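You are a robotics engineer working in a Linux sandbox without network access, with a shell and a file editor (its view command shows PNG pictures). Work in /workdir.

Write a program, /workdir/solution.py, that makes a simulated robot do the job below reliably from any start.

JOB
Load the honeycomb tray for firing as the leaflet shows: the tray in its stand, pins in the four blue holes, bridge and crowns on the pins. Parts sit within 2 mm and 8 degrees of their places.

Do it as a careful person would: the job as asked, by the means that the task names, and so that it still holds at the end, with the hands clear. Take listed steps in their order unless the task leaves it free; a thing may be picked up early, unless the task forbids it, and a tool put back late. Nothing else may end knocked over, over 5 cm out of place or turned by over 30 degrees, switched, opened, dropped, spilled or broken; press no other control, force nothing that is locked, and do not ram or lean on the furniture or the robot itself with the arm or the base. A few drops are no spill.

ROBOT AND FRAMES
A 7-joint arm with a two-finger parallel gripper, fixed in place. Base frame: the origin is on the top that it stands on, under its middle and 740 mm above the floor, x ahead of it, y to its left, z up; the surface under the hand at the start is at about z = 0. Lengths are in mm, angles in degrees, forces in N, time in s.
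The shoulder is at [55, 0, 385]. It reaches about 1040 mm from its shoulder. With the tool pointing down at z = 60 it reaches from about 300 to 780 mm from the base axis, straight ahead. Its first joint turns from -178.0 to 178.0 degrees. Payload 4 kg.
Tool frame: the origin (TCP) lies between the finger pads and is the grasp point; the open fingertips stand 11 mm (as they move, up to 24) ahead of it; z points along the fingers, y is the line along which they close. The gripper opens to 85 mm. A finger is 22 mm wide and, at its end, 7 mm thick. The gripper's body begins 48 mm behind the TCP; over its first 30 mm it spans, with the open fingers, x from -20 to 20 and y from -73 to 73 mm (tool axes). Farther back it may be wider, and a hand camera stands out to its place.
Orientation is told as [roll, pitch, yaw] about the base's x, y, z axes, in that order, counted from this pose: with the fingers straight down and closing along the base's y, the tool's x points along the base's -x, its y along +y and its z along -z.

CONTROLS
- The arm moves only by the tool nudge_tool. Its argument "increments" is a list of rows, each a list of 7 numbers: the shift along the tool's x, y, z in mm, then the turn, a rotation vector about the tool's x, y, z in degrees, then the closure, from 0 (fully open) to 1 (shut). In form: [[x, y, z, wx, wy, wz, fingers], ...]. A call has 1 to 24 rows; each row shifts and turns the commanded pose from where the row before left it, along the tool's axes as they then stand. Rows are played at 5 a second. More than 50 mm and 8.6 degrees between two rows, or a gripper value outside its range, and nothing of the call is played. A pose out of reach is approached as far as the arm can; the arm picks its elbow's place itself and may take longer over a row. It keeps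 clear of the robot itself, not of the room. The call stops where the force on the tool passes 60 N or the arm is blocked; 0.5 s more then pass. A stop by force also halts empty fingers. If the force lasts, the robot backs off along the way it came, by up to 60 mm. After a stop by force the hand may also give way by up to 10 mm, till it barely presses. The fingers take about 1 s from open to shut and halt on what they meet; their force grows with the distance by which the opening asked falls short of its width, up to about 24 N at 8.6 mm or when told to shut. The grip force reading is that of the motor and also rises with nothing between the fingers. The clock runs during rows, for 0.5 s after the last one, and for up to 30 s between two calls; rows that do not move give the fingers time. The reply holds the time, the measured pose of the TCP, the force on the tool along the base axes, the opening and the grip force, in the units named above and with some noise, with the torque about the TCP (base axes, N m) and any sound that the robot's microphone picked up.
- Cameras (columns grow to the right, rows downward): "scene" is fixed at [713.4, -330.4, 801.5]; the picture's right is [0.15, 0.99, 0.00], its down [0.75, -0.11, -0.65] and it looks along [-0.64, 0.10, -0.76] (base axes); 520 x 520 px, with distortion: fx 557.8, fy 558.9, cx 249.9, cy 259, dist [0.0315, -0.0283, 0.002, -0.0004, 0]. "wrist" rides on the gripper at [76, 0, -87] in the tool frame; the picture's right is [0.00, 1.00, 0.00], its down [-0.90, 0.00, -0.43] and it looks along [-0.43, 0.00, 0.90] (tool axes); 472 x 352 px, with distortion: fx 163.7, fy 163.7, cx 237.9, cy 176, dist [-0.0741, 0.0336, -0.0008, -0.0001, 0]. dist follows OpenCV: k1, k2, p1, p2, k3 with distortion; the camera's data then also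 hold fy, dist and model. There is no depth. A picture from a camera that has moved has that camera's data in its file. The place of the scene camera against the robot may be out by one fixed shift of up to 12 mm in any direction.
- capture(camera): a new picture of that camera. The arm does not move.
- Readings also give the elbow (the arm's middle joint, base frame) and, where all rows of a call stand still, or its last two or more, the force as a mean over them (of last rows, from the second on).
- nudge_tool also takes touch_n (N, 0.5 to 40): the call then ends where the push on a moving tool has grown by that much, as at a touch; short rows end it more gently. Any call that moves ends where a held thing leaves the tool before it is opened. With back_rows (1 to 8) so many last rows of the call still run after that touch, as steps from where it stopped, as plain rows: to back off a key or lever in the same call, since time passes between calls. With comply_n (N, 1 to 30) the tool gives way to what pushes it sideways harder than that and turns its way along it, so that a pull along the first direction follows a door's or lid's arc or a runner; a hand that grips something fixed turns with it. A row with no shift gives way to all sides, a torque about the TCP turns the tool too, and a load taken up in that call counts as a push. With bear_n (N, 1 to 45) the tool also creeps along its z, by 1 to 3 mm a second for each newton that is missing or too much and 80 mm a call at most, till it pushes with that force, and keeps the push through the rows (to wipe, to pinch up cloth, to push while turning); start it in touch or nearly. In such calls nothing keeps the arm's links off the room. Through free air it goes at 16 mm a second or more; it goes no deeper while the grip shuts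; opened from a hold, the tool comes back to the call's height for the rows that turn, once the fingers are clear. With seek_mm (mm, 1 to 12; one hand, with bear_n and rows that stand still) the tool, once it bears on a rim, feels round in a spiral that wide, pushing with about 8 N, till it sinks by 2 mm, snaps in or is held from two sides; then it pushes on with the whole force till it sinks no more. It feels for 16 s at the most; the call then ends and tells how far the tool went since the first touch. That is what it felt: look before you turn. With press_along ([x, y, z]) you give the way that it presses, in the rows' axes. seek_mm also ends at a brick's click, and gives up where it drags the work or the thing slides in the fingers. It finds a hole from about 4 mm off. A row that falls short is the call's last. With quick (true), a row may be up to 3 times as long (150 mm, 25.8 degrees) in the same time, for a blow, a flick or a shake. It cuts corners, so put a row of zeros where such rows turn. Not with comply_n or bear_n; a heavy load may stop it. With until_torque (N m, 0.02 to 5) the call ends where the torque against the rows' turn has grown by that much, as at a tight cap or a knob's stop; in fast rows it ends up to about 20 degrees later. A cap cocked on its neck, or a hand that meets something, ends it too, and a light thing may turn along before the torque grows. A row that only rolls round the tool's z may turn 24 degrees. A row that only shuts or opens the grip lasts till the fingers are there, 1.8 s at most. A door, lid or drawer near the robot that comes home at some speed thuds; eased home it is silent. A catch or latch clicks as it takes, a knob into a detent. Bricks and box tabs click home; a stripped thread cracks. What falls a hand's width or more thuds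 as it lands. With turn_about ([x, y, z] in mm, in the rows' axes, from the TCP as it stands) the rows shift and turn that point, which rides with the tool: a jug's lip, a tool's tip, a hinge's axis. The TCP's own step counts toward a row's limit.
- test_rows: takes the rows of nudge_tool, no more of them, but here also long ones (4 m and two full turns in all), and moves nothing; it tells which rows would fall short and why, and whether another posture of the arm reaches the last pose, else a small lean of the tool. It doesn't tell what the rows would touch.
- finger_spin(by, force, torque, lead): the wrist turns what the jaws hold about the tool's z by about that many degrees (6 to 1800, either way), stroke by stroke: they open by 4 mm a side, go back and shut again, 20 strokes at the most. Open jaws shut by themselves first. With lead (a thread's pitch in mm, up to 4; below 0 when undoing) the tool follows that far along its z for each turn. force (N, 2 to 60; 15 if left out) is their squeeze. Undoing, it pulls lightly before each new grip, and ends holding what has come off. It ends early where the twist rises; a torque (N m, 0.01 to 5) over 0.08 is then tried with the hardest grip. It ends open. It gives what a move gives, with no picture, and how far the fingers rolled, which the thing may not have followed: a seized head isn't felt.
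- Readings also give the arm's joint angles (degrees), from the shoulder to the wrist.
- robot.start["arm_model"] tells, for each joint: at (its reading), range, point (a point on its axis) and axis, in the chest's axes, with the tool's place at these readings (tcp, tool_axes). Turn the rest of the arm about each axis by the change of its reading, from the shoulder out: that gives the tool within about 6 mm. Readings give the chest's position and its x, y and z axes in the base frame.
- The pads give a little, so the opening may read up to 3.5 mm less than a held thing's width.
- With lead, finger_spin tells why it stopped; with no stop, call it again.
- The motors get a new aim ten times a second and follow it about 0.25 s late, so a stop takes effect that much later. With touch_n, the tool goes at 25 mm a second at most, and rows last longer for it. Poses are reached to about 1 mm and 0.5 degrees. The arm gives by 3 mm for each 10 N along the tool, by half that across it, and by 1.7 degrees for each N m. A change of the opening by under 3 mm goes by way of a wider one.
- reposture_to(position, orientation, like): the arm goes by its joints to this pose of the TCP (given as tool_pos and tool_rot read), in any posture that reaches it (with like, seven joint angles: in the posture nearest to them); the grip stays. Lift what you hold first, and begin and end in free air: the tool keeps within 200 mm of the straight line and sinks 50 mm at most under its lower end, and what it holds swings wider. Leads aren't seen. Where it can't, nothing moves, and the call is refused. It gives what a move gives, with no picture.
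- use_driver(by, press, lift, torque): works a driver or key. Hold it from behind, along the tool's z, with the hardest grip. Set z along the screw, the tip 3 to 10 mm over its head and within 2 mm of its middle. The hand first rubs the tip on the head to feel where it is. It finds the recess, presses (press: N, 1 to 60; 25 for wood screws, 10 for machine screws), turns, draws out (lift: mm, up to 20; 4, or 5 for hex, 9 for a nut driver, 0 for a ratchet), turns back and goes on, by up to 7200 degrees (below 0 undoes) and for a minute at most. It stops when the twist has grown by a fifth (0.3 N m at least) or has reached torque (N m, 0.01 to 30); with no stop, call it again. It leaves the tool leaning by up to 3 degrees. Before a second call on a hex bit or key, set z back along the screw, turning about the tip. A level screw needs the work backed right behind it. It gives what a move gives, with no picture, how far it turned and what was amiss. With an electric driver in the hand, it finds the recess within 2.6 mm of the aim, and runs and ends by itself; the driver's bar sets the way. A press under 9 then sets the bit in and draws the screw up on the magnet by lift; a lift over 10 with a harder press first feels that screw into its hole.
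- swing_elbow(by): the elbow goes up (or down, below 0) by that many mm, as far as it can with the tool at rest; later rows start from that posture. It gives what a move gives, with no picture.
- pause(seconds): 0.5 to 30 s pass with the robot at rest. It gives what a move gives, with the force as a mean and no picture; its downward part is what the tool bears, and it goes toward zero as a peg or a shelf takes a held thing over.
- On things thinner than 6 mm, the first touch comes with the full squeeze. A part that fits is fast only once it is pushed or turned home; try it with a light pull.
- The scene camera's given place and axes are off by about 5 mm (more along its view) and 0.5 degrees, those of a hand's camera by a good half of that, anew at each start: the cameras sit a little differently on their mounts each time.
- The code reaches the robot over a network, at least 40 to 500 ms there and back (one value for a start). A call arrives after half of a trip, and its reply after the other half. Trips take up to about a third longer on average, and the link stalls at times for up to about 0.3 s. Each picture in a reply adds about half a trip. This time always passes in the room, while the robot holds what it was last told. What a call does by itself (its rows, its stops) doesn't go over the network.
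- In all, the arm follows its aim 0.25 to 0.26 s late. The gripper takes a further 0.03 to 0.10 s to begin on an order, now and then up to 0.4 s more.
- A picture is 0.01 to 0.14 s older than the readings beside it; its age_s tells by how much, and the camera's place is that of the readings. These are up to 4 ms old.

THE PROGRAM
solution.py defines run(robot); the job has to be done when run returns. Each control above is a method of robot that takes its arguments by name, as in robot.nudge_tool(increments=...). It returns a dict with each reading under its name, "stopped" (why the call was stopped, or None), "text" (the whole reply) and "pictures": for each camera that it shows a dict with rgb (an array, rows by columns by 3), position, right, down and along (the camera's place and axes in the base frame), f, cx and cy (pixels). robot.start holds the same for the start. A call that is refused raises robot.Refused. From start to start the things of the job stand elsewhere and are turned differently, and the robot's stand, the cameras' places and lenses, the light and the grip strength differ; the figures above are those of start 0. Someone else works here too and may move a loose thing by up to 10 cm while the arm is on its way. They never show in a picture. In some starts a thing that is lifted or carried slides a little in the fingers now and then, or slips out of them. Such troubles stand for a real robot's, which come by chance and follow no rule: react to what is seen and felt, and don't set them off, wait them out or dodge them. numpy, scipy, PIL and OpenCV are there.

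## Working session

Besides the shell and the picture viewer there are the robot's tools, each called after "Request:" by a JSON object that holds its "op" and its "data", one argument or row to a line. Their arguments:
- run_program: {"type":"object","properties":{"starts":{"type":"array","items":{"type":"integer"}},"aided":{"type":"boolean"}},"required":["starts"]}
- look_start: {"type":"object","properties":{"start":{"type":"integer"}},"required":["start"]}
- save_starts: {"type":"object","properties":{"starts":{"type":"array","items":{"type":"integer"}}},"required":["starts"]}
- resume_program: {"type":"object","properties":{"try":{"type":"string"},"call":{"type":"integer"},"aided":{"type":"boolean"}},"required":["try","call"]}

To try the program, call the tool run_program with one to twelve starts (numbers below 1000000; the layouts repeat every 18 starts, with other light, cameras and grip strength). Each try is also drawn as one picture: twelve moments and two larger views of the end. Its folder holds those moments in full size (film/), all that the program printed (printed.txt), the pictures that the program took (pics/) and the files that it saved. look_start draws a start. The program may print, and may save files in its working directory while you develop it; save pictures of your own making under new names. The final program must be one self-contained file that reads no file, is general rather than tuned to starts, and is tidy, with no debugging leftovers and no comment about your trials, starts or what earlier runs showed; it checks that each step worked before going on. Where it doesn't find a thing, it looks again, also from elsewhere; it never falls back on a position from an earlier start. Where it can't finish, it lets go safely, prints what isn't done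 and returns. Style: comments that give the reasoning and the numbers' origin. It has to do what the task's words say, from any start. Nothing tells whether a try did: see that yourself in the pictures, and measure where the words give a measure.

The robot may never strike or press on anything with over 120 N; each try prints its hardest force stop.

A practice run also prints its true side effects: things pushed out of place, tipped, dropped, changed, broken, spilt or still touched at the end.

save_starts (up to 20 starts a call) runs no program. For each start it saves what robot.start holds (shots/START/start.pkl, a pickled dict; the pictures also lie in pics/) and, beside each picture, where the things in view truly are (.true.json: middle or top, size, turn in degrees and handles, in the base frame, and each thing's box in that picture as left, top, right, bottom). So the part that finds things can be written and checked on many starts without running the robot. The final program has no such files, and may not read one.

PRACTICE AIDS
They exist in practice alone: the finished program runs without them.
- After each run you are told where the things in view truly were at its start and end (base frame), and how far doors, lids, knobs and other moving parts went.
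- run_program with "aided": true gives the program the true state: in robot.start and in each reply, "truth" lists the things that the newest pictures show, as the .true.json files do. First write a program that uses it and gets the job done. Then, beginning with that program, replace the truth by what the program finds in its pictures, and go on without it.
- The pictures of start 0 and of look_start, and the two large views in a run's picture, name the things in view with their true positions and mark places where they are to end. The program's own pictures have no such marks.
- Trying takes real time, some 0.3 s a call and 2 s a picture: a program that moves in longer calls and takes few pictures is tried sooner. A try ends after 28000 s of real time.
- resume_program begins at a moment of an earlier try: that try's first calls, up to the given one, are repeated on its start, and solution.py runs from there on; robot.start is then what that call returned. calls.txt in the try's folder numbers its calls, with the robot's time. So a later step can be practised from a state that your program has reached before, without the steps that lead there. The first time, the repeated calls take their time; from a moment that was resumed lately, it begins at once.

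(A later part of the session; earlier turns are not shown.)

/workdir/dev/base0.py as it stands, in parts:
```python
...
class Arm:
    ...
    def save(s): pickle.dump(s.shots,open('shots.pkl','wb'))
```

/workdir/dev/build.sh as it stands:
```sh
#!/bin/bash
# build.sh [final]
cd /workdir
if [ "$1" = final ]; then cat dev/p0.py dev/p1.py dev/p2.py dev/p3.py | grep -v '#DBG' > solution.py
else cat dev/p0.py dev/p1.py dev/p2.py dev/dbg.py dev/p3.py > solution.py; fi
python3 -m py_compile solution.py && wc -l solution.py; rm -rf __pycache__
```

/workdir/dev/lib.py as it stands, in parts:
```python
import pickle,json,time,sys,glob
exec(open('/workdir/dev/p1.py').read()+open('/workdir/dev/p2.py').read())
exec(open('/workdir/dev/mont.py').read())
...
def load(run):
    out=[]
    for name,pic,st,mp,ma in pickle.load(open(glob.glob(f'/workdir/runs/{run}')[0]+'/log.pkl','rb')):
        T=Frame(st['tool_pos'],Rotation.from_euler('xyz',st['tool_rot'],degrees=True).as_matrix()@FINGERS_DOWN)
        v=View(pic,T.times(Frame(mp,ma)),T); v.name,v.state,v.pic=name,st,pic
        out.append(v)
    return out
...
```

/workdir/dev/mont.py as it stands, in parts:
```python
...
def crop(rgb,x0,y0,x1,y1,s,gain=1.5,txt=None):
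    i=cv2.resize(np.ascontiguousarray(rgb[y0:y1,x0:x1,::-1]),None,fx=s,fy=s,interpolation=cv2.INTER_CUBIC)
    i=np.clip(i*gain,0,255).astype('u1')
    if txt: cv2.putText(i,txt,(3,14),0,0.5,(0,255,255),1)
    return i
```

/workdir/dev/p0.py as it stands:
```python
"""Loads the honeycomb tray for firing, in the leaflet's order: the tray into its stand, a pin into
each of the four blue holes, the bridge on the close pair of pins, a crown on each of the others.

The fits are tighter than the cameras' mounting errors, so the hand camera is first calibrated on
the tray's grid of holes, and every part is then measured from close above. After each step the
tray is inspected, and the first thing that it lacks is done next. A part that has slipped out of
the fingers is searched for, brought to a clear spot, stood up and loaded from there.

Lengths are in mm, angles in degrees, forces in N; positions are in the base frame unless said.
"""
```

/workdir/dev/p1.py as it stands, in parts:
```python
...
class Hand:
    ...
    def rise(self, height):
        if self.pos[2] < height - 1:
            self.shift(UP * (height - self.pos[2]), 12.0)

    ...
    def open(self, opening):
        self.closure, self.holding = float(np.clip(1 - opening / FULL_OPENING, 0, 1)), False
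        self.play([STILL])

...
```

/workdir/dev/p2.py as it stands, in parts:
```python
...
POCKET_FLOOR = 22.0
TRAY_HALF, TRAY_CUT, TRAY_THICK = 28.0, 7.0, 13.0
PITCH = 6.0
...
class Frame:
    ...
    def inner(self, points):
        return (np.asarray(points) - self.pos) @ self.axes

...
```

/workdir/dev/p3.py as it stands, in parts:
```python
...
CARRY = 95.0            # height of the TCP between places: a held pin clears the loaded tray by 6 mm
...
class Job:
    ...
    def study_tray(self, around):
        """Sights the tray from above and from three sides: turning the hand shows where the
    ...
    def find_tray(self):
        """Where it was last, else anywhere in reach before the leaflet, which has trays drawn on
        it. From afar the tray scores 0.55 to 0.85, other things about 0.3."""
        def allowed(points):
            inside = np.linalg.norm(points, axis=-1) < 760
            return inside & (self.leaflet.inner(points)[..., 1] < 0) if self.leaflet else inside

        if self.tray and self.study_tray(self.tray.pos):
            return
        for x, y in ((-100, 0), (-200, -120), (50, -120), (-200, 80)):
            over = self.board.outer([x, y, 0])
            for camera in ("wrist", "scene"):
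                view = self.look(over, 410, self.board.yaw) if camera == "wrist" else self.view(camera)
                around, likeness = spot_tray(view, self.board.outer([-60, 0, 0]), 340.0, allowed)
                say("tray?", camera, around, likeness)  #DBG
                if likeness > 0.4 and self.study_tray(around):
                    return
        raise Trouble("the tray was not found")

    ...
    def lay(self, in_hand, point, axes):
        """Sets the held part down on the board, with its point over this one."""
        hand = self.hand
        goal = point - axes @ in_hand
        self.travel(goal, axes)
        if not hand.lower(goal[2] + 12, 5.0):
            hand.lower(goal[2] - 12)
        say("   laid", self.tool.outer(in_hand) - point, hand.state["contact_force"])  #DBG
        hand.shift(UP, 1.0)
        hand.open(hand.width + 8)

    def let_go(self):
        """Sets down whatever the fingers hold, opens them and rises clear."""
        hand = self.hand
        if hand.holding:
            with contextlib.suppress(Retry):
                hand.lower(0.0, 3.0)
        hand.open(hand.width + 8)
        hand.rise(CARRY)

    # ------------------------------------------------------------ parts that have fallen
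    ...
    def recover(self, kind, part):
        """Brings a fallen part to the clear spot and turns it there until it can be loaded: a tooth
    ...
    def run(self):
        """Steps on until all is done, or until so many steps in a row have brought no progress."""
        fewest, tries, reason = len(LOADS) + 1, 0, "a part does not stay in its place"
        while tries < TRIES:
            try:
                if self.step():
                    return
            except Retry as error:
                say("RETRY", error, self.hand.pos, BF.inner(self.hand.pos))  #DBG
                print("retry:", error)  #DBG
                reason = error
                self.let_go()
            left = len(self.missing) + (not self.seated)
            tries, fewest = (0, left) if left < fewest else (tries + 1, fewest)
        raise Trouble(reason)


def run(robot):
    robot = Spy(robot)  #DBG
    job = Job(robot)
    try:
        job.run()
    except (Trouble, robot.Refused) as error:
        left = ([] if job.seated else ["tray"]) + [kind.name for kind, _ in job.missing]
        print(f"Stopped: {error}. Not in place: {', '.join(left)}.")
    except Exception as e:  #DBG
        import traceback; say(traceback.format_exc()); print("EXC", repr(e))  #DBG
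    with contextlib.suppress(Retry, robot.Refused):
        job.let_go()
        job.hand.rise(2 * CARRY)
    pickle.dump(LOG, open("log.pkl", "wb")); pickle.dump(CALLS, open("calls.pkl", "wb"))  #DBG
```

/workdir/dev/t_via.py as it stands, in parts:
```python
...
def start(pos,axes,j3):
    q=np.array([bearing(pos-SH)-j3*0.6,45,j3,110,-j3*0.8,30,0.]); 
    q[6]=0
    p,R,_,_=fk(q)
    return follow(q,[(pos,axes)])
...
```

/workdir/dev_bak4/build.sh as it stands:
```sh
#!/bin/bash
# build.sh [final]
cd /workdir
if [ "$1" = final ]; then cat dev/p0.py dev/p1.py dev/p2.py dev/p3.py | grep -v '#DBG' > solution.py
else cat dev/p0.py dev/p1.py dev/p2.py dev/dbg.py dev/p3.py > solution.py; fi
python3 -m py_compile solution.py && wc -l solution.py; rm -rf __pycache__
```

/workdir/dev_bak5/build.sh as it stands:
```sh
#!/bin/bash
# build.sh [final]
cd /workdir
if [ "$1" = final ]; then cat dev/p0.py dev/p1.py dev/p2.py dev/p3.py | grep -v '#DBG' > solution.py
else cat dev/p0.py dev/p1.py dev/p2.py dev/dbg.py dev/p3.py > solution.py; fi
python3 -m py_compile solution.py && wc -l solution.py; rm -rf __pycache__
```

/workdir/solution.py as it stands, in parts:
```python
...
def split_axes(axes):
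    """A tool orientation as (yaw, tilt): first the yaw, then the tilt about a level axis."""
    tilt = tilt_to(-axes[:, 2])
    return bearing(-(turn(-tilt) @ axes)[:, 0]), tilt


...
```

```bash
cd /workdir && grep -n "TRAY_CUT" dev/*.py; python3 - <<'E'
import re
def sub(path, old, new):
    s=open(path).read(); assert s.count(old)==1,(path,old,s.count(old)); open(path,'w').write(s.replace(old,new))
import glob
for p in ['dev/p0.py','dev/p1.py','dev/p2.py']:
    s=open(p).read()
    if 'TRAY_HALF, TRAY_CUT, TRAY_THICK = 28.0, 7.0, 13.0' in s:
        sub(p,'TRAY_HALF, TRAY_CUT, TRAY_THICK = 28.0, 7.0, 13.0','TRAY_HALF, TRAY_THICK = 28.0, 13.0')
p='dev/p3.py'
sub(p,'''        hand.open(hand.width + 8)
        hand.rise(CARRY)

    # ------------------------------------------------------------ parts that have fallen''','''        with contextlib.suppress(Retry):
            hand.open(hand.width + 8)
        hand.rise(CARRY)

    # ------------------------------------------------------------ parts that have fallen''')
sub(p,'''            except Retry as error:
                say("RETRY", error, self.hand.pos, BF.inner(self.hand.pos))  #DBG
                print("retry:", error)  #DBG
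                reason = error
''','''            except (Retry, self.robot.Refused) as error:
                say("RETRY", error, self.hand.pos, BF.inner(self.hand.pos))  #DBG
                print(f"A step failed: {error}.")
                reason = error
''')
sub(p,'except (Trouble, robot.Refused) as error:','except (Trouble, Retry, robot.Refused) as error:')
E
grep -n "worth, start, axes" -A 4 dev/p3.py; grep -n "if fallen:" -B2 -A 4 dev/p3.py
```

```text
dev/p2.py:12:TRAY_HALF, TRAY_CUT, TRAY_THICK = 28.0, 7.0, 13.0
501:        worth, start, axes = max((plan(*choice) for choice in itertools.product(
502-            range(0, 360, 30), (0, 90, 180, 270), range(-8, 9, 2))), key=lambda option: option[0])
503-        say("sweep", BF.inner(start.pos), start.yaw - 135, split_axes(axes)[0] - 135, worth)  #DBG
504-        hand.open(0.0)
505-        self.reach(fingertip(0.0), start.pos, axes, 3.0)
634-                    return part if kind is BRIDGE else Frame.level(part.pos, self.board.yaw), True
635-        fallen = teeth[0] if teeth else self.find_fallen()
636:        if fallen:
637-            return self.recover(kind, fallen), False
638-        del holders[number:number + 1]
639-        self.find_holders()
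640-        raise Retry(f"a {kind.name} was not found")
```

```bash
cd /workdir && python3 - <<'E'
def sub(path, old, new):
    s=open(path).read(); assert s.count(old)==1,(path,old,s.count(old)); open(path,'w').write(s.replace(old,new))
p='dev/p3.py'
sub(p,'''        with contextlib.suppress(Retry):
            hand.open(hand.width + 8)
        hand.rise(CARRY)
''','''        hand.open(hand.width + 8)
        hand.rise(CARRY)
''')
sub(p,'worth, start, axes = max((plan','_, start, axes = max((plan')
sub(p,'split_axes(axes)[0] - 135, worth)  #DBG','split_axes(axes)[0] - 135, _)  #DBG')
sub(p,'''        if fallen:
            return self.recover(kind, fallen), False
''','''        if fallen:
            print(f"Fetching a fallen {kind.name}.")
            return self.recover(kind, fallen), False
''')
sub(p,'''        if self.tray and self.study_tray(self.tray.pos):
            return
''','''        if self.tray and self.study_tray(self.tray.pos):
            return
''')
E
bash dev/build.sh final && diff runs/032_start100/solution.py solution.py; grep -n "TRAY_CUT" dev/*.py solution.py
```

```text
1404 solution.py
250c250
< TRAY_HALF, TRAY_CUT, TRAY_THICK = 28.0, 7.0, 13.0
---
> TRAY_HALF, TRAY_THICK = 28.0, 13.0
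1188c1188
<         worth, start, axes = max((plan(*choice) for choice in itertools.product(
---
>         _, start, axes = max((plan(*choice) for choice in itertools.product(
1316a1317
>             print(f"Fetching a fallen {kind.name}.")
1385c1386,1387
<             except Retry as error:
---
>             except (Retry, self.robot.Refused) as error:
>                 print(f"A step failed: {error}.")
1397c1399
<     except (Trouble, robot.Refused) as error:
---
>     except (Trouble, Retry, robot.Refused) as error:
```

Request:
{"op": "run_program", "data": {
  "starts": [112,113,114,115,116,117,118,119,120,121,122,123]
}}

```text
start 112: the program ran to its end; ended at 358 s after 215 calls; force stops 0; side effects: none; picture: runs/033_start112/film.png
truly, at the start (base frame, mm): honeycomb tray middle [199.0, -198.0, 7.0], turned -11.0 degrees; firing pin middle [226.0, -452.0, 20.0], turned -45.0 degrees; firing pin middle [204.0, -430.0, 20.0], turned -45.0 degrees; firing pin middle [181.0, -407.0, 20.0], turned -45.0 degrees; firing pin middle [249.0, -475.0, 20.0], turned -45.0 degrees; unglazed crown middle [57.0, -283.0, 19.0], turned 135.0 degrees; unglazed crown middle [29.0, -254.0, 19.0], turned 135.0 degrees; porcelain bridge middle [85.0, -226.0, 19.0], turned 135.0 degrees; leaflet middle [-48.0, -476.0, 133.0], turned 147.0 degrees; steel tray stand middle [145.0, -322.0, 16.0], turned 135.0 degrees; firing board middle [145.0, -322.0, 10.0], turned 135.0 degrees
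truly, at the end (base frame, mm): honeycomb tray middle [146.0, -322.0, 29.0], turned 135.0 degrees; unglazed crown middle [146.0, -300.0, 51.0], turned 134.0 degrees; unglazed crown middle [167.0, -322.0, 51.0], turned 134.0 degrees; porcelain bridge middle [135.0, -332.0, 51.0], turned 136.0 degrees; steel tray stand middle [145.0, -322.0, 16.0], turned 135.0 degrees; firing board middle [145.0, -322.0, 10.0], turned 135.0 degrees; leaflet middle [-48.0, -476.0, 133.0], turned 147.0 degrees

start 113: the program ran to its end; ended at 342 s after 211 calls; force stops 0; side effects: none; picture: runs/033_start113/film.png
truly, at the start (base frame, mm): honeycomb tray middle [26.0, -378.0, 7.0], turned 66.0 degrees; firing pin middle [226.0, -452.0, 20.0], turned -45.0 degrees; firing pin middle [204.0, -430.0, 20.0], turned -45.0 degrees; firing pin middle [181.0, -407.0, 20.0], turned -45.0 degrees; firing pin middle [249.0, -475.0, 20.0], turned -45.0 degrees; unglazed crown middle [57.0, -283.0, 19.0], turned 135.0 degrees; unglazed crown middle [29.0, -254.0, 19.0], turned 135.0 degrees; porcelain bridge middle [85.0, -226.0, 19.0], turned 135.0 degrees; steel tray stand middle [145.0, -322.0, 16.0], turned 135.0 degrees; folded teal shirt middle [470.0, -652.0, 29.0], turned 136.0 degrees; firing board middle [145.0, -322.0, 10.0], turned 135.0 degrees; folded teal shirt middle [467.0, -659.0, 9.0], turned 134.0 degrees
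truly, at the end (base frame, mm): honeycomb tray middle [146.0, -322.0, 29.0], turned 135.0 degrees; unglazed crown middle [146.0, -300.0, 51.0], turned 134.0 degrees; unglazed crown middle [167.0, -322.0, 51.0], turned 135.0 degrees; porcelain bridge middle [135.0, -332.0, 51.0], turned 137.0 degrees; steel tray stand middle [145.0, -322.0, 16.0], turned 135.0 degrees; firing board middle [145.0, -322.0, 10.0], turned 135.0 degrees; leaflet middle [-63.0, -513.0, 133.0], turned 138.0 degrees

start 114: the program ran to its end; ended at 366 s after 218 calls; force stops 0; side effects: none; picture: runs/033_start114/film.png
truly, at the start (base frame, mm): honeycomb tray middle [121.0, -442.0, 10.0], turned -143.0 degrees; firing pin middle [226.0, -452.0, 20.0], turned -45.0 degrees; firing pin middle [204.0, -430.0, 20.0], turned -45.0 degrees; firing pin middle [181.0, -407.0, 20.0], turned -45.0 degrees; firing pin middle [249.0, -475.0, 20.0], turned -45.0 degrees; unglazed crown middle [57.0, -283.0, 19.0], turned 135.0 degrees; unglazed crown middle [29.0, -254.0, 19.0], turned 135.0 degrees; porcelain bridge middle [85.0, -226.0, 19.0], turned 135.0 degrees; leaflet middle [-65.0, -493.0, 133.0], turned 130.0 degrees
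truly, at the end (base frame, mm): honeycomb tray middle [145.0, -321.0, 29.0], turned 135.0 degrees; firing pin middle [141.0, -338.0, 40.0], turned -45.0 degrees; firing pin middle [166.0, -321.0, 40.0], turned -45.0 degrees; unglazed crown middle [146.0, -300.0, 51.0], turned 135.0 degrees; unglazed crown middle [166.0, -321.0, 51.0], turned 136.0 degrees; porcelain bridge middle [134.0, -332.0, 51.0], turned 136.0 degrees; steel tray stand middle [145.0, -322.0, 16.0], turned 135.0 degrees; firing board middle [145.0, -322.0, 10.0], turned 135.0 degrees; leaflet middle [-65.0, -493.0, 133.0], turned 130.0 degrees

start 115: the program ran to its end; ended at 367 s after 229 calls; force stops 0; side effects: none; picture: runs/033_start115/film.png
truly, at the start (base frame, mm): honeycomb tray middle [243.0, -239.0, 7.0], turned -140.0 degrees; firing pin middle [226.0, -453.0, 20.0], turned -45.0 degrees; firing pin middle [204.0, -430.0, 20.0], turned -45.0 degrees; firing pin middle [181.0, -407.0, 20.0], turned -45.0 degrees; firing pin middle [249.0, -475.0, 20.0], turned -45.0 degrees; unglazed crown middle [57.0, -283.0, 19.0], turned 135.0 degrees; unglazed crown middle [28.0, -254.0, 19.0], turned 135.0 degrees; porcelain bridge middle [85.0, -226.0, 19.0], turned 135.0 degrees
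truly, at the end (base frame, mm): honeycomb tray middle [145.0, -322.0, 29.0], turned 135.0 degrees; unglazed crown middle [145.0, -301.0, 51.0], turned 136.0 degrees; unglazed crown middle [167.0, -322.0, 51.0], turned 135.0 degrees; porcelain bridge middle [135.0, -333.0, 51.0], turned 136.0 degrees; steel tray stand middle [145.0, -322.0, 16.0], turned 135.0 degrees; firing board middle [145.0, -322.0, 10.0], turned 135.0 degrees; leaflet middle [-47.0, -490.0, 133.0], turned 125.0 degrees
A step failed: it slipped out of the fingers.
A step failed: it slipped out of the fingers.

start 116: the program ran to its end; ended at 349 s after 218 calls; force stops 0; side effects: none; picture: runs/033_start116/film.png
truly, at the start (base frame, mm): honeycomb tray middle [325.0, -423.0, 13.0], turned 128.0 degrees; firing pin middle [226.0, -452.0, 20.0], turned -45.0 degrees; firing pin middle [204.0, -430.0, 20.0], turned -45.0 degrees; firing pin middle [181.0, -407.0, 20.0], turned -45.0 degrees; firing pin middle [249.0, -475.0, 20.0], turned -45.0 degrees; unglazed crown middle [57.0, -283.0, 19.0], turned 135.0 degrees; unglazed crown middle [29.0, -254.0, 19.0], turned 135.0 degrees; porcelain bridge middle [85.0, -226.0, 19.0], turned 135.0 degrees; steel tray stand middle [145.0, -322.0, 16.0], turned 135.0 degrees; firing board middle [145.0, -322.0, 10.0], turned 135.0 degrees; leaflet middle [9.0, -524.0, 133.0], turned 129.0 degrees
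truly, at the end (base frame, mm): honeycomb tray middle [145.0, -322.0, 29.0], turned 135.0 degrees; firing pin middle [141.0, -339.0, 40.0], turned -44.0 degrees; firing pin middle [145.0, -301.0, 40.0], turned -45.0 degrees; unglazed crown middle [146.0, -301.0, 51.0], turned 134.0 degrees; unglazed crown middle [166.0, -322.0, 51.0], turned 134.0 degrees; porcelain bridge middle [134.0, -332.0, 51.0], turned 135.0 degrees; steel tray stand middle [145.0, -322.0, 16.0], turned 135.0 degrees; firing board middle [145.0, -322.0, 10.0], turned 135.0 degrees; leaflet middle [9.0, -524.0, 133.0], turned 129.0 degrees

start 117: the program ran to its end; ended at 415 s after 216 calls; force stops 0; side effects: none; picture: runs/033_start117/film.png
truly, at the start (base frame, mm): honeycomb tray middle [263.0, -420.0, 13.0], turned -51.0 degrees; firing pin middle [226.0, -452.0, 20.0], turned -45.0 degrees; firing pin middle [204.0, -430.0, 20.0], turned -45.0 degrees; firing pin middle [181.0, -407.0, 20.0], turned -45.0 degrees; firing pin middle [249.0, -475.0, 20.0], turned -45.0 degrees; unglazed crown middle [57.0, -283.0, 19.0], turned 135.0 degrees; unglazed crown middle [29.0, -254.0, 19.0], turned 135.0 degrees; porcelain bridge middle [85.0, -226.0, 19.0], turned 135.0 degrees
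truly, at the end (base frame, mm): honeycomb tray middle [146.0, -322.0, 29.0], turned 135.0 degrees; firing pin middle [146.0, -301.0, 40.0], turned -45.0 degrees; firing pin middle [142.0, -339.0, 40.0], turned -45.0 degrees; firing pin middle [129.0, -326.0, 40.0], turned -45.0 degrees; firing pin middle [167.0, -322.0, 40.0], turned -45.0 degrees; unglazed crown middle [146.0, -301.0, 51.0], turned 135.0 degrees; unglazed crown middle [167.0, -322.0, 51.0], turned 135.0 degrees; porcelain bridge middle [135.0, -333.0, 51.0], turned 136.0 degrees; steel tray stand middle [145.0, -322.0, 16.0], turned 135.0 degrees; firing board middle [145.0, -322.0, 10.0], turned 135.0 degrees; leaflet middle [-87.0, -471.0, 133.0], turned 145.0 degrees

start 118: the program ran to its end; ended at 352 s after 218 calls; force stops 0; side effects: none; picture: runs/033_start118/film.png
truly, at the start (base frame, mm): honeycomb tray middle [325.0, -257.0, 7.0], turned -12.0 degrees; porcelain bridge middle [85.0, -226.0, 19.0], turned 135.0 degrees; steel tray stand middle [145.0, -322.0, 16.0], turned 135.0 degrees; firing board middle [145.0, -322.0, 10.0], turned 135.0 degrees; folded teal shirt middle [470.0, -652.0, 29.0], turned 136.0 degrees; folded teal shirt middle [467.0, -659.0, 9.0], turned 134.0 degrees
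truly, at the end (base frame, mm): honeycomb tray middle [145.0, -322.0, 29.0], turned 135.0 degrees; unglazed crown middle [146.0, -300.0, 51.0], turned 135.0 degrees; unglazed crown middle [167.0, -322.0, 51.0], turned 134.0 degrees; porcelain bridge middle [135.0, -332.0, 51.0], turned 136.0 degrees; steel tray stand middle [145.0, -322.0, 16.0], turned 135.0 degrees; firing board middle [145.0, -322.0, 10.0], turned 135.0 degrees; leaflet middle [-58.0, -527.0, 133.0], turned 134.0 degrees

start 119: the program ran to its end; ended at 363 s after 217 calls; force stops 0; side effects: none; picture: runs/033_start119/film.png
truly, at the start (base frame, mm): honeycomb tray middle [182.0, -480.0, 11.0], turned 63.0 degrees; firing pin middle [226.0, -452.0, 20.0], turned -45.0 degrees; firing pin middle [204.0, -430.0, 20.0], turned -45.0 degrees; firing pin middle [181.0, -407.0, 20.0], turned -45.0 degrees; firing pin middle [249.0, -475.0, 20.0], turned -45.0 degrees; unglazed crown middle [57.0, -283.0, 19.0], turned 135.0 degrees; unglazed crown middle [29.0, -254.0, 19.0], turned 135.0 degrees; porcelain bridge middle [85.0, -226.0, 19.0], turned 135.0 degrees
truly, at the end (base frame, mm): honeycomb tray middle [145.0, -322.0, 29.0], turned 135.0 degrees; firing pin middle [145.0, -301.0, 40.0], turned -45.0 degrees; firing pin middle [141.0, -339.0, 40.0], turned -45.0 degrees; firing pin middle [166.0, -322.0, 40.0], turned -45.0 degrees; unglazed crown middle [145.0, -301.0, 51.0], turned 135.0 degrees; unglazed crown middle [166.0, -322.0, 51.0], turned 134.0 degrees; porcelain bridge middle [134.0, -333.0, 51.0], turned 136.0 degrees; steel tray stand middle [145.0, -322.0, 16.0], turned 135.0 degrees; firing board middle [145.0, -322.0, 10.0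], turned 135.0 degrees; leaflet middle [-90.0, -453.0, 133.0], turned 128.0 degrees

start 120: the program ran to its end; ended at 374 s after 208 calls; force stops 0; side effects: none; picture: runs/033_start120/film.png
truly, at the start (base frame, mm): honeycomb tray middle [315.0, -470.0, 10.0], turned 30.0 degrees; firing pin middle [226.0, -452.0, 20.0], turned -45.0 degrees; firing pin middle [204.0, -430.0, 20.0], turned -45.0 degrees; firing pin middle [181.0, -407.0, 20.0], turned -45.0 degrees; firing pin middle [249.0, -475.0, 20.0], turned -45.0 degrees; unglazed crown middle [57.0, -283.0, 19.0], turned 135.0 degrees; unglazed crown middle [29.0, -254.0, 19.0], turned 135.0 degrees; porcelain bridge middle [85.0, -226.0, 19.0], turned 135.0 degrees; leaflet middle [-115.0, -450.0, 133.0], turned 144.0 degrees; steel tray stand middle [145.0, -322.0, 16.0], turned 135.0 degrees; firing board middle [145.0, -322.0, 10.0], turned 135.0 degrees
truly, at the end (base frame, mm): honeycomb tray middle [145.0, -322.0, 29.0], turned 135.0 degrees; firing pin middle [146.0, -301.0, 40.0], turned -45.0 degrees; firing pin middle [128.0, -326.0, 40.0], turned -45.0 degrees; firing pin middle [166.0, -322.0, 40.0], turned -45.0 degrees; unglazed crown middle [146.0, -301.0, 51.0], turned 135.0 degrees; unglazed crown middle [166.0, -322.0, 51.0], turned 135.0 degrees; porcelain bridge middle [135.0, -332.0, 51.0], turned 136.0 degrees; steel tray stand middle [145.0, -322.0, 16.0], turned 135.0 degrees; firing board middle [145.0, -322.0, 10.0], turned 135.0 degrees; leaflet middle [-115.0, -450.0, 133.0], turned 144.0 degrees

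start 121: the program ran to its end; ended at 329 s after 219 calls; force stops 0; side effects: none; picture: runs/033_start121/film.png
truly, at the start (base frame, mm): honeycomb tray middle [314.0, -361.0, 11.0], turned -176.0 degrees; firing pin middle [226.0, -452.0, 20.0], turned -45.0 degrees; firing pin middle [204.0, -430.0, 20.0], turned -45.0 degrees; firing pin middle [181.0, -407.0, 20.0], turned -45.0 degrees; firing pin middle [249.0, -475.0, 20.0], turned -45.0 degrees; unglazed crown middle [57.0, -283.0, 19.0], turned 135.0 degrees; unglazed crown middle [29.0, -254.0, 19.0], turned 135.0 degrees; porcelain bridge middle [85.0, -226.0, 19.0], turned 135.0 degrees; leaflet middle [-86.0, -459.0, 133.0], turned 128.0 degrees; steel tray stand middle [145.0, -322.0, 16.0], turned 135.0 degrees; firing board middle [145.0, -322.0, 10.0], turned 135.0 degrees
truly, at the end (base frame, mm): honeycomb tray middle [145.0, -322.0, 29.0], turned 135.0 degrees; unglazed crown middle [145.0, -301.0, 51.0], turned 135.0 degrees; unglazed crown middle [167.0, -322.0, 51.0], turned 134.0 degrees; porcelain bridge middle [134.0, -333.0, 51.0], turned 136.0 degrees; steel tray stand middle [145.0, -322.0, 16.0], turned 135.0 degrees; firing board middle [145.0, -322.0, 10.0], turned 135.0 degrees; leaflet middle [-86.0, -459.0, 133.0], turned 128.0 degrees

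start 122: the program ran to its end; ended at 320 s after 204 calls; force stops 0; side effects: none; picture: runs/033_start122/film.png
truly, at the start (base frame, mm): honeycomb tray middle [322.0, -314.0, 7.0], turned 106.0 degrees; firing pin middle [181.0, -407.0, 20.0], turned -45.0 degrees; unglazed crown middle [57.0, -283.0, 19.0], turned 135.0 degrees; unglazed crown middle [29.0, -254.0, 19.0], turned 135.0 degrees; porcelain bridge middle [85.0, -226.0, 19.0], turned 135.0 degrees; leaflet middle [-20.0, -547.0, 133.0], turned 135.0 degrees; steel tray stand middle [145.0, -322.0, 16.0], turned 135.0 degrees; firing board middle [145.0, -322.0, 10.0], turned 135.0 degrees
truly, at the end (base frame, mm): honeycomb tray middle [146.0, -322.0, 29.0], turned 135.0 degrees; unglazed crown middle [146.0, -301.0, 51.0], turned 135.0 degrees; unglazed crown middle [167.0, -322.0, 51.0], turned 135.0 degrees; porcelain bridge middle [135.0, -333.0, 51.0], turned 137.0 degrees; steel tray stand middle [145.0, -322.0, 16.0], turned 135.0 degrees; firing board middle [145.0, -322.0, 10.0], turned 135.0 degrees; leaflet middle [-20.0, -547.0, 133.0], turned 135.0 degrees

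start 123: the program ran to its end; ended at 329 s after 211 calls; force stops 0; side effects: none; picture: runs/033_start123/film.png
truly, at the start (base frame, mm): honeycomb tray middle [147.0, -450.0, 11.0], turned -134.0 degrees; firing pin middle [226.0, -452.0, 20.0], turned -45.0 degrees; firing pin middle [204.0, -430.0, 20.0], turned -45.0 degrees; firing pin middle [181.0, -407.0, 20.0], turned -45.0 degrees; firing pin middle [249.0, -475.0, 20.0], turned -45.0 degrees; unglazed crown middle [57.0, -283.0, 19.0], turned 135.0 degrees; unglazed crown middle [29.0, -254.0, 19.0], turned 135.0 degrees; porcelain bridge middle [85.0, -226.0, 19.0], turned 135.0 degrees; leaflet middle [2.0, -530.0, 133.0], turned 134.0 degrees; steel tray stand middle [145.0, -322.0, 16.0], turned 135.0 degrees; firing board middle [145.0, -322.0, 10.0], turned 135.0 degrees
truly, at the end (base frame, mm): honeycomb tray middle [145.0, -321.0, 29.0], turned 135.0 degrees; unglazed crown middle [145.0, -300.0, 51.0], turned 135.0 degrees; unglazed crown middle [166.0, -321.0, 51.0], turned 134.0 degrees; porcelain bridge middle [135.0, -332.0, 51.0], turned 136.0 degrees; steel tray stand middle [145.0, -322.0, 16.0], turned 135.0 degrees; firing board middle [145.0, -322.0, 10.0], turned 135.0 degrees; leaflet middle [2.0, -530.0, 133.0], turned 134.0 degrees
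```

View /workdir/runs/033_start115/film.png

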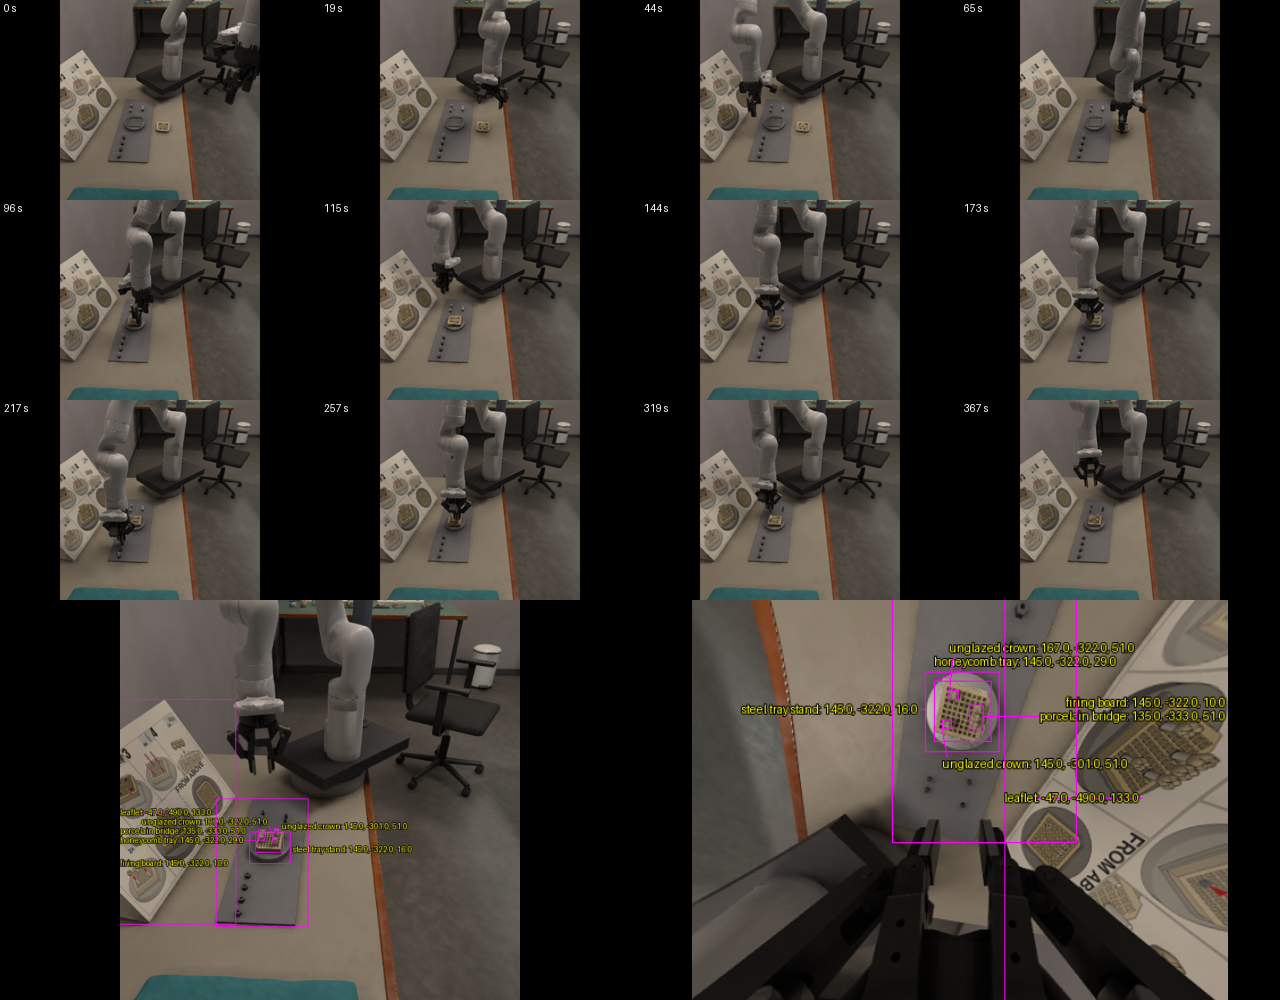

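```bash
cd /workdir && sed -n 1,110p runs/033_start115/calls.txt | awk '{printf "%s:%s:%s  ", $1,$2,substr($4,1,3)} END{print ""}'; ls runs/033_start115/pics | head -80 | tr '\n' ' '; cat runs/033_start115/pics/$(ls runs/033_start115/pics | grep json | sed -n 5p) | head -40
```

```text
1:1.0:nud  2:1.1:cap  3:7.3:nud  4:7.4:cap  5:11.8:nud  6:11.9:cap  7:18.7:nud  8:18.8:cap  9:23.9:nud  10:24.0:cap  11:30.7:nud  12:32.1:nud  13:32.2:cap  14:37.2:nud  15:37.3:cap  16:40.3:nud  17:40.4:cap  18:43.8:nud  19:43.9:cap  20:46.2:nud  21:46.3:cap  22:50.3:nud  23:50.4:cap  24:52.6:nud  25:52.7:cap  26:54.3:nud  27:57.5:nud  28:57.6:cap  29:62.5:nud  30:65.1:nud  31:65.2:cap  32:67.1:nud  33:68.5:nud  34:69.7:nud  35:73.1:nud  36:73.2:cap  37:75.2:nud  38:76.2:nud  39:77.2:nud  40:78.2:nud  41:80.0:nud  42:81.0:nud  43:82.8:nud  44:84.7:nud  45:84.8:cap  46:89.3:nud  47:89.5:cap  48:96.3:nud  49:97.7:nud  50:97.8:cap  51:102.7:nud  52:102.8:cap  53:105.4:nud  54:107.7:nud  55:107.8:cap  56:108.7:nud  57:110.4:nud  58:110.5:cap  59:111.4:nud  60:114.0:nud  61:114.1:cap  62:115.0:nud  63:118.1:nud  64:118.2:cap  65:119.1:nud  66:121.5:nud  67:121.6:cap  68:123.4:nud  69:123.5:cap  70:124.6:nud  71:126.0:nud  72:127.8:nud  73:128.8:nud  74:132.3:nud  75:133.5:nud  76:134.9:nud  77:136.3:nud  78:137.9:nud  79:138.9:nud  80:141.3:nud  81:142.4:nud  82:143.4:nud  83:144.4:nud  84:145.4:nud  85:148.0:nud  86:149.0:nud  87:150.2:nud  88:151.2:nud  89:152.8:nud  90:152.9:cap  91:155.3:nud  92:155.4:cap  93:156.5:nud  94:157.9:nud  95:159.7:nud  96:160.8:nud  97:164.2:nud  98:165.4:nud  99:166.8:nud  100:168.2:nud  101:170.0:nud  102:171.0:nud  103:173.3:nud  104:175.9:nud  105:177.3:nud  106:178.5:nud  107:179.6:nud  108:181.1:nud  109:181.2:cap  110:183.2:nud  
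000_scene.json 000_scene.png 000_wrist.json 000_wrist.png 002_scene.json 002_scene.png 005_wrist.json 005_wrist.png 007_wrist.json 007_wrist.png 010_wrist.json 010_wrist.png 013_wrist.json 013_wrist.png 017_wrist.json 017_wrist.png 020_wrist.json 020_wrist.png 022_wrist.json 022_wrist.png 025_wrist.json 025_wrist.png 027_wrist.json 027_wrist.png 030_wrist.json 030_wrist.png 032_wrist.json 032_wrist.png 036_wrist.json 036_wrist.png 040_wrist.json 040_wrist.png 046_wrist.json 046_wrist.png 057_wrist.json 057_wrist.png 059_wrist.json 059_wrist.png 063_wrist.json 063_wrist.png 066_wrist.json 066_wrist.png 069_wrist.json 069_wrist.png 073_wrist.json 073_wrist.png 076_wrist.json 076_wrist.png 080_wrist.json 080_wrist.png 084_wrist.json 084_wrist.png 086_wrist.json 086_wrist.png 111_wrist.json 111_wrist.png 113_wrist.json 113_wrist.png 132_wrist.json 132_wrist.png 135_wrist.json 135_wrist.png 147_wrist.json 147_wrist.png 149_wrist.json 149_wrist.png 152_wrist.json 152_wrist.png 171_wrist.json 171_wrist.png 173_wrist.json 173_wrist.png 200_wrist.json 200_wrist.png 202_wrist.json 202_wrist.png 221_wrist.json 221_wrist.png 223_wrist.json 223_wrist.png {"position": [218.9, -392.9, 410.0], "right": [-0.7145, -0.6996, 0.0061], "down": [-0.6283, 0.6454, 0.4344], "along": [-0.3079, 0.3065, -0.9007], "f": 163.7, "cx": 237.9, "cy": 176.0, "fy": 163.7, "dist": [-0.0741, 0.0336, -0.0008, -0.0001, 0], "model": "radial", "age_s": 0.033}
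```

```bash
cd /workdir && sed -n 108,230p runs/033_start115/calls.txt | awk '{printf "%s:%s:%s  ", $1,$2,substr($4,1,3)} END{print ""}'; python3 - <<'E'
import glob,json,re
from PIL import Image, ImageDraw
fs=sorted(glob.glob('/workdir/runs/033_start115/pics/*_wrist.png'))
fs=[f for f in fs if int(f.split('/')[-1][:3])>=84]
print([ (f.split('/')[-1][:3], json.load(open(f[:-3]+'json'))['position']) for f in fs])
W=Image.new('RGB',(5*300,((len(fs)+4)//5)*240))
for i,f in enumerate(fs):
    im=Image.open(f).crop((163,30,313,150)).resize((300,240),Image.BICUBIC)
    ImageDraw.Draw(im).text((3,3),f.split('/')[-1][:3],fill=(255,255,0))
    W.paste(im,(i%5*300,i//5*240))
W.save('/tmp/m115.png')
E
```

```text
108:181.1:nud  109:181.2:cap  110:183.2:nud  111:183.3:cap  112:184.3:nud  113:185.8:nud  114:187.7:nud  115:191.1:nud  116:192.1:nud  117:193.5:nud  118:194.9:nud  119:195.9:nud  120:196.9:nud  121:199.3:nud  122:199.4:cap  123:202.7:nud  124:202.8:cap  125:205.8:nud  126:205.8:cap  127:206.9:nud  128:208.4:nud  129:210.2:nud  130:211.2:nud  131:214.7:nud  132:215.9:nud  133:217.3:nud  134:218.7:nud  135:220.6:nud  136:221.6:nud  137:224.0:nud  138:226.4:nud  139:227.4:nud  140:228.7:nud  141:229.7:nud  142:231.2:nud  143:231.3:cap  144:233.9:nud  145:234.0:cap  146:235.1:nud  147:236.5:nud  148:238.3:nud  149:239.3:nud  150:242.8:nud  151:244.0:nud  152:245.4:nud  153:246.8:nud  154:248.8:nud  155:249.8:nud  156:252.5:nud  157:253.3:nud  158:254.3:nud  159:255.3:nud  160:256.5:nud  161:257.6:nud  162:259.0:nud  163:260.1:nud  164:267.5:nud  165:268.5:nud  166:269.6:nud  167:270.6:nud  168:272.3:nud  169:272.4:cap  170:275.6:nud  171:275.7:cap  172:277.1:nud  173:280.3:nud  174:282.5:nud  175:283.6:nud  176:287.0:nud  177:288.4:nud  178:289.8:nud  179:291.4:nud  180:293.0:nud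  181:294.0:nud  182:296.1:nud  183:298.5:nud  184:299.5:nud  185:300.8:nud  186:302.2:nud  187:303.7:nud  188:303.8:cap  189:305.9:nud  190:306.0:cap  191:307.4:nud  192:309.5:nud  193:311.5:nud  194:312.5:nud  195:315.9:nud  196:317.1:nud  197:318.6:nud  198:320.2:nud  199:321.8:nud  200:322.8:nud  201:324.8:nud  202:325.8:nud  203:326.9:nud  204:329.3:nud  205:330.3:nud  206:331.5:nud  207:332.8:nud  208:334.6:nud  209:334.7:cap  210:336.9:nud  211:337.0:cap  212:338.4:nud  213:340.9:nud  214:342.9:nud  215:346.3:nud  216:348.0:nud  217:349.4:nud  218:351.1:nud  219:353.1:nud  220:354.1:nud  221:356.1:nud  222:358.5:nud  223:359.5:nud  224:360.7:nud  225:362.1:nud  226:363.8:nud  227:363.9:cap  228:365.2:nud  229:367.2:nud  
[('084', [147.0, -322.4, 198.4]), ('086', [181.1, -407.7, 187.8]), ('111', [146.1, -319.2, 196.9]), ('113', [227.5, -453.5, 189.2]), ('132', [146.5, -322.5, 197.4]), ('135', [205.1, -428.8, 187.7]), ('147', [145.2, -320.9, 197.6]), ('149', [147.3, -323.7, 197.8]), ('152', [203.5, -430.5, 188.8]), ('171', [146.5, -320.3, 197.5]), ('173', [250.1, -476.6, 187.3]), ('200', [147.0, -320.2, 197.9]), ('202', [82.6, -225.3, 188.8]), ('221', [146.4, -320.3, 197.4]), ('223', [56.8, -282.6, 188.6]), ('243', [146.1, -320.8, 198.1]), ('246', [28.1, -253.5, 188.1]), ('263', [146.3, -321.4, 197.9])]
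```

View /tmp/m115.png

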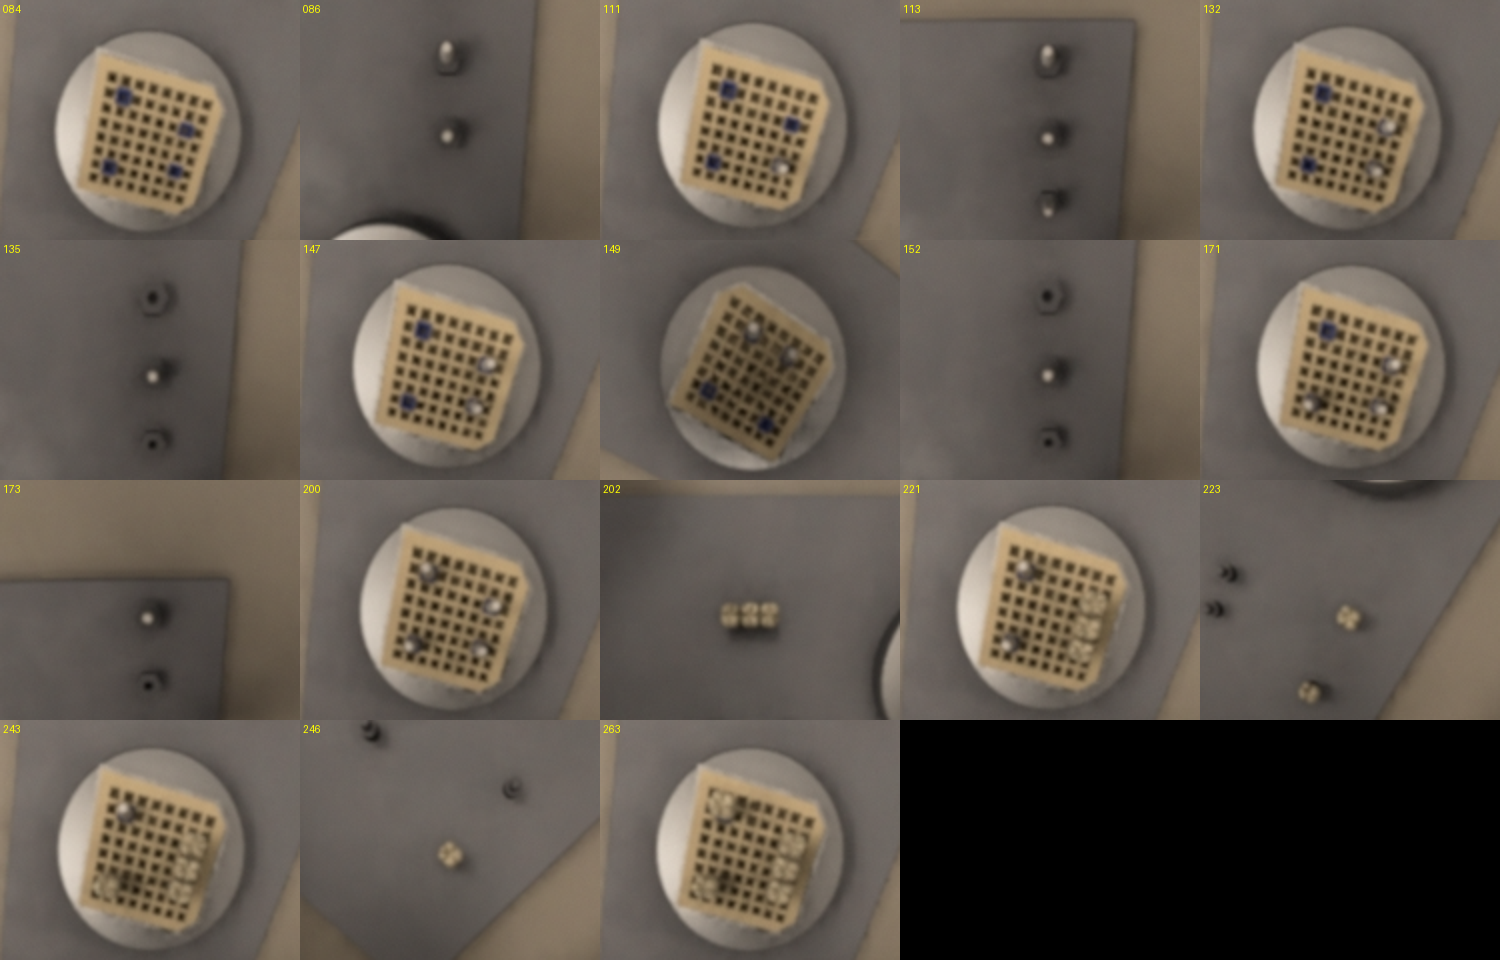

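```bash
cd /workdir && cp solution.py final_v2.py && cat > solution.py <<'E'
def run(robot):
    print(robot.start.get("stopped"), "|", robot.start["text"][:700])
E
```

```text
(no output)
```

Request:
{"op": "resume_program", "data": {
  "try": "runs/033_start115",
  "call": 164,
  "aided": true
}}

```text
start 115: the program ran to its end; ended at 279 s after 0 calls; force stops 0; side effects: none; picture: runs/034_start115/film.png
truly, at the start (base frame, mm): honeycomb tray middle [243.0, -239.0, 7.0], turned -140.0 degrees; firing pin middle [226.0, -453.0, 20.0], turned -45.0 degrees; firing pin middle [204.0, -430.0, 20.0], turned -45.0 degrees; firing pin middle [181.0, -407.0, 20.0], turned -45.0 degrees; firing pin middle [249.0, -475.0, 20.0], turned -45.0 degrees; unglazed crown middle [57.0, -283.0, 19.0], turned 135.0 degrees; unglazed crown middle [28.0, -254.0, 19.0], turned 135.0 degrees; porcelain bridge middle [85.0, -226.0, 19.0], turned 135.0 degrees
truly, at the end (base frame, mm): honeycomb tray middle [145.0, -322.0, 28.0], turned 135.0 degrees; firing pin middle [226.0, -453.0, 19.0], turned -40.0 degrees; firing pin middle [249.0, -475.0, 19.0], turned -45.0 degrees; porcelain bridge middle [85.0, -226.0, 18.0], turned 135.0 degrees; steel tray stand middle [145.0, -322.0, 16.0], turned 135.0 degrees; firing board middle [145.0, -322.0, 10.0], turned 135.0 degrees; folded teal shirt middle [470.0, -652.0, 29.0], turned 136.0 degrees; leaflet middle [-47.0, -490.0, 133.0], turned 125.0 degrees
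None | time: 279.1
tool_pos: [254.5, -439.8, 29.8]
tool_rot: [-0.1, 0.0, 133.5]
contact_force: [0.5, 0.3, 4.2]
mean force: [-0.63, 0.15, 3.2]
moment: [0.33, -0.33, 0.0]
gripper_width: 0.0
finger_force: 24.3
joint angles: [-64.1, 55.4, 3.5, 99.3, -6.8, 25.5, 25.8]
elbow: [207.7, -313.5, 623.2]
joints allow a turn about the tool's z of: [250.0, -210.0]
the tool went since the first touch: [3.7, -4.4, 0.0]
chest position: [0.1, -0.1, 384.8]
chest axes: [[1.0, 0.0, 0.0], [0.0, 1.0, 0.0], [0.0, 0.0, 1.0]]
```

Request:
{"op": "resume_program", "data": {
  "try": "runs/033_start115",
  "call": 118,
  "aided": true
}}

```text
start 115: the program ran to its end; ended at 193 s after 0 calls; force stops 0; side effects: none; picture: runs/035_start115/film.png
truly, at the start (base frame, mm): honeycomb tray middle [243.0, -239.0, 7.0], turned -140.0 degrees; firing pin middle [226.0, -453.0, 20.0], turned -45.0 degrees; firing pin middle [204.0, -430.0, 20.0], turned -45.0 degrees; firing pin middle [181.0, -407.0, 20.0], turned -45.0 degrees; firing pin middle [249.0, -475.0, 20.0], turned -45.0 degrees; unglazed crown middle [57.0, -283.0, 19.0], turned 135.0 degrees; unglazed crown middle [28.0, -254.0, 19.0], turned 135.0 degrees; porcelain bridge middle [85.0, -226.0, 19.0], turned 135.0 degrees
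truly, at the end (base frame, mm): honeycomb tray middle [145.0, -322.0, 29.0], turned 135.0 degrees; firing pin middle [127.0, -326.0, 40.0], turned -45.0 degrees; firing pin middle [249.0, -475.0, 20.0], turned -45.0 degrees; unglazed crown middle [57.0, -283.0, 19.0], turned 135.0 degrees; unglazed crown middle [28.0, -254.0, 19.0], turned 135.0 degrees; porcelain bridge middle [85.0, -226.0, 19.0], turned 135.0 degrees; folded teal shirt middle [470.0, -652.0, 29.0], turned 136.0 degrees; steel tray stand middle [145.0, -322.0, 16.0], turned 135.0 degrees; firing board middle [145.0, -322.0, 10.0], turned 135.0 degrees; leaflet middle [-47.0, -490.0, 133.0], turned 125.0 degrees
None | time: 192.8
tool_pos: [288.4, -543.7, 93.1]
tool_rot: [0.8, -0.1, 135.3]
contact_force: [0.2, 0.1, 0.4]
moment: [-0.03, -0.03, -0.05]
gripper_width: 0.0
finger_force: 24.9
joint angles: [-64.6, 57.3, 4.6, 74.6, -4.1, 48.1, 25.1]
elbow: [204.9, -324.4, 609.8]
joints allow a turn about the tool's z of: [230.0, -190.0]
chest position: [0.1, -0.1, 384.8]
chest axes: [[1.0, 0.0, 0.0], [0.0, 1.0, 0.0], [0.0, 0.0, 1.0]]
```

```bash
cd /workdir && bash dev/build.sh && cat dev/dbg.py | head -70 && cat dev/t_j.py && cat dev/brief.sh
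```

```text
1469 solution.py
import pickle, sys  #DBG
LOG = []  #DBG
BF = Frame.level([145, -322, 0], 135)  #DBG
_OUT = []  #DBG
def say(*a):  #DBG
    def f(x):  #DBG
        if isinstance(x, (float, np.floating)): return "%.2f" % x  #DBG
        if isinstance(x, (np.ndarray, list, tuple)): return "[" + " ".join(f(v) for v in x) + "]"  #DBG
        return str(x)  #DBG
    if not _OUT: _OUT.append(open("say.txt", "w"))  #DBG
    print(*map(f, a), file=_OUT[0], flush=True)  #DBG
CALLS = []  #DBG
class Spy:  #DBG
    def __init__(self, robot):  #DBG
        self._r, self.start, self.Refused = robot, robot.start, robot.Refused  #DBG
    def __getattr__(self, name):  #DBG
        def call(**k):  #DBG
            r = getattr(self._r, name)(**k)  #DBG
            CALLS.append((name, k, {a: b for a, b in r.items() if a != "pictures"}))  #DBG
            keys = ("time:", "tool_", "contact_f", "mean f", "moment", "gripper_w", "finger_f", "joint", "elbow", "chest")  #DBG
            extra = [l for l in r["text"].split("\n") if l and not l.startswith(keys)]  #DBG
            extra = [l for l in extra if not l.startswith("stopped in row")]  #DBG
            if name != "capture" and (extra or r["stopped"] and "as much as was asked" not in r["stopped"]): say("  !", len(CALLS), (r["stopped"] or "").split(";")[0], *extra)  #DBG
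            return r  #DBG
        return call  #DBG
exec(open('/workdir/dev/lib.py').read())
run,a,b=sys.argv[1],int(sys.argv[2]),int(sys.argv[3])
C=pickle.load(open(glob.glob(f'/workdir/runs/{run}')[0]+'/calls.pkl','rb'))
for i,(n,k,r) in enumerate(C,1):
    if a<=i<=b and n!='capture':
        ax=Rotation.from_euler('xyz',r['tool_rot'],degrees=True).as_matrix()@FINGERS_DOWN
        w=np.array(r['tool_pos'])-309*ax[:,2]-[55,0,385]
        print(i,n[:5],len(k.get('increments',[])),np.round(BF.inner(r['tool_pos'])),np.round(r['tool_rot']),np.round(r['joint angles']),'wrist',round(np.linalg.norm(w)),np.round(r['elbow']),(r['stopped'] or '')[:20])
#!/bin/bash
# brief.sh run-glob : the recovery-related lines
for d in /workdir/runs/$1; do echo "== $(basename $d)"; grep -v "mount\|pocket \|^board\|^leaflet\|^over\|^holders\|pin fits\|^tray?\|^seated\|^grasp\|^in hand\|^tray gr\|^spot" $d/say.txt | grep -v "^      is .* 20.00\] -45.00 0" | cut -c1-${2:-130}; done
```

Request:
{"op": "run_program", "data": {
  "starts": [115],
  "aided": true
}}

```text
start 115: the program ran to its end; ended at 395 s after 249 calls; force stops 0; side effects: none; picture: runs/036_start115/film.png
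truly, at the start (base frame, mm): honeycomb tray middle [243.0, -239.0, 7.0], turned -140.0 degrees; firing pin middle [226.0, -453.0, 20.0], turned -45.0 degrees; firing pin middle [204.0, -430.0, 20.0], turned -45.0 degrees; firing pin middle [181.0, -407.0, 20.0], turned -45.0 degrees; firing pin middle [249.0, -475.0, 20.0], turned -45.0 degrees; unglazed crown middle [57.0, -283.0, 19.0], turned 135.0 degrees; unglazed crown middle [28.0, -254.0, 19.0], turned 135.0 degrees; porcelain bridge middle [85.0, -226.0, 19.0], turned 135.0 degrees
truly, at the end (base frame, mm): honeycomb tray middle [145.0, -322.0, 29.0], turned 135.0 degrees; unglazed crown middle [146.0, -301.0, 51.0], turned 135.0 degrees; unglazed crown middle [167.0, -322.0, 51.0], turned 134.0 degrees; porcelain bridge middle [135.0, -332.0, 51.0], turned 136.0 degrees; steel tray stand middle [145.0, -322.0, 16.0], turned 135.0 degrees; firing board middle [145.0, -322.0, 10.0], turned 135.0 degrees; leaflet middle [-47.0, -490.0, 133.0], turned 125.0 degrees
A step failed: the tray is not seen between the fingers.
A step failed: it slipped out of the fingers.
```

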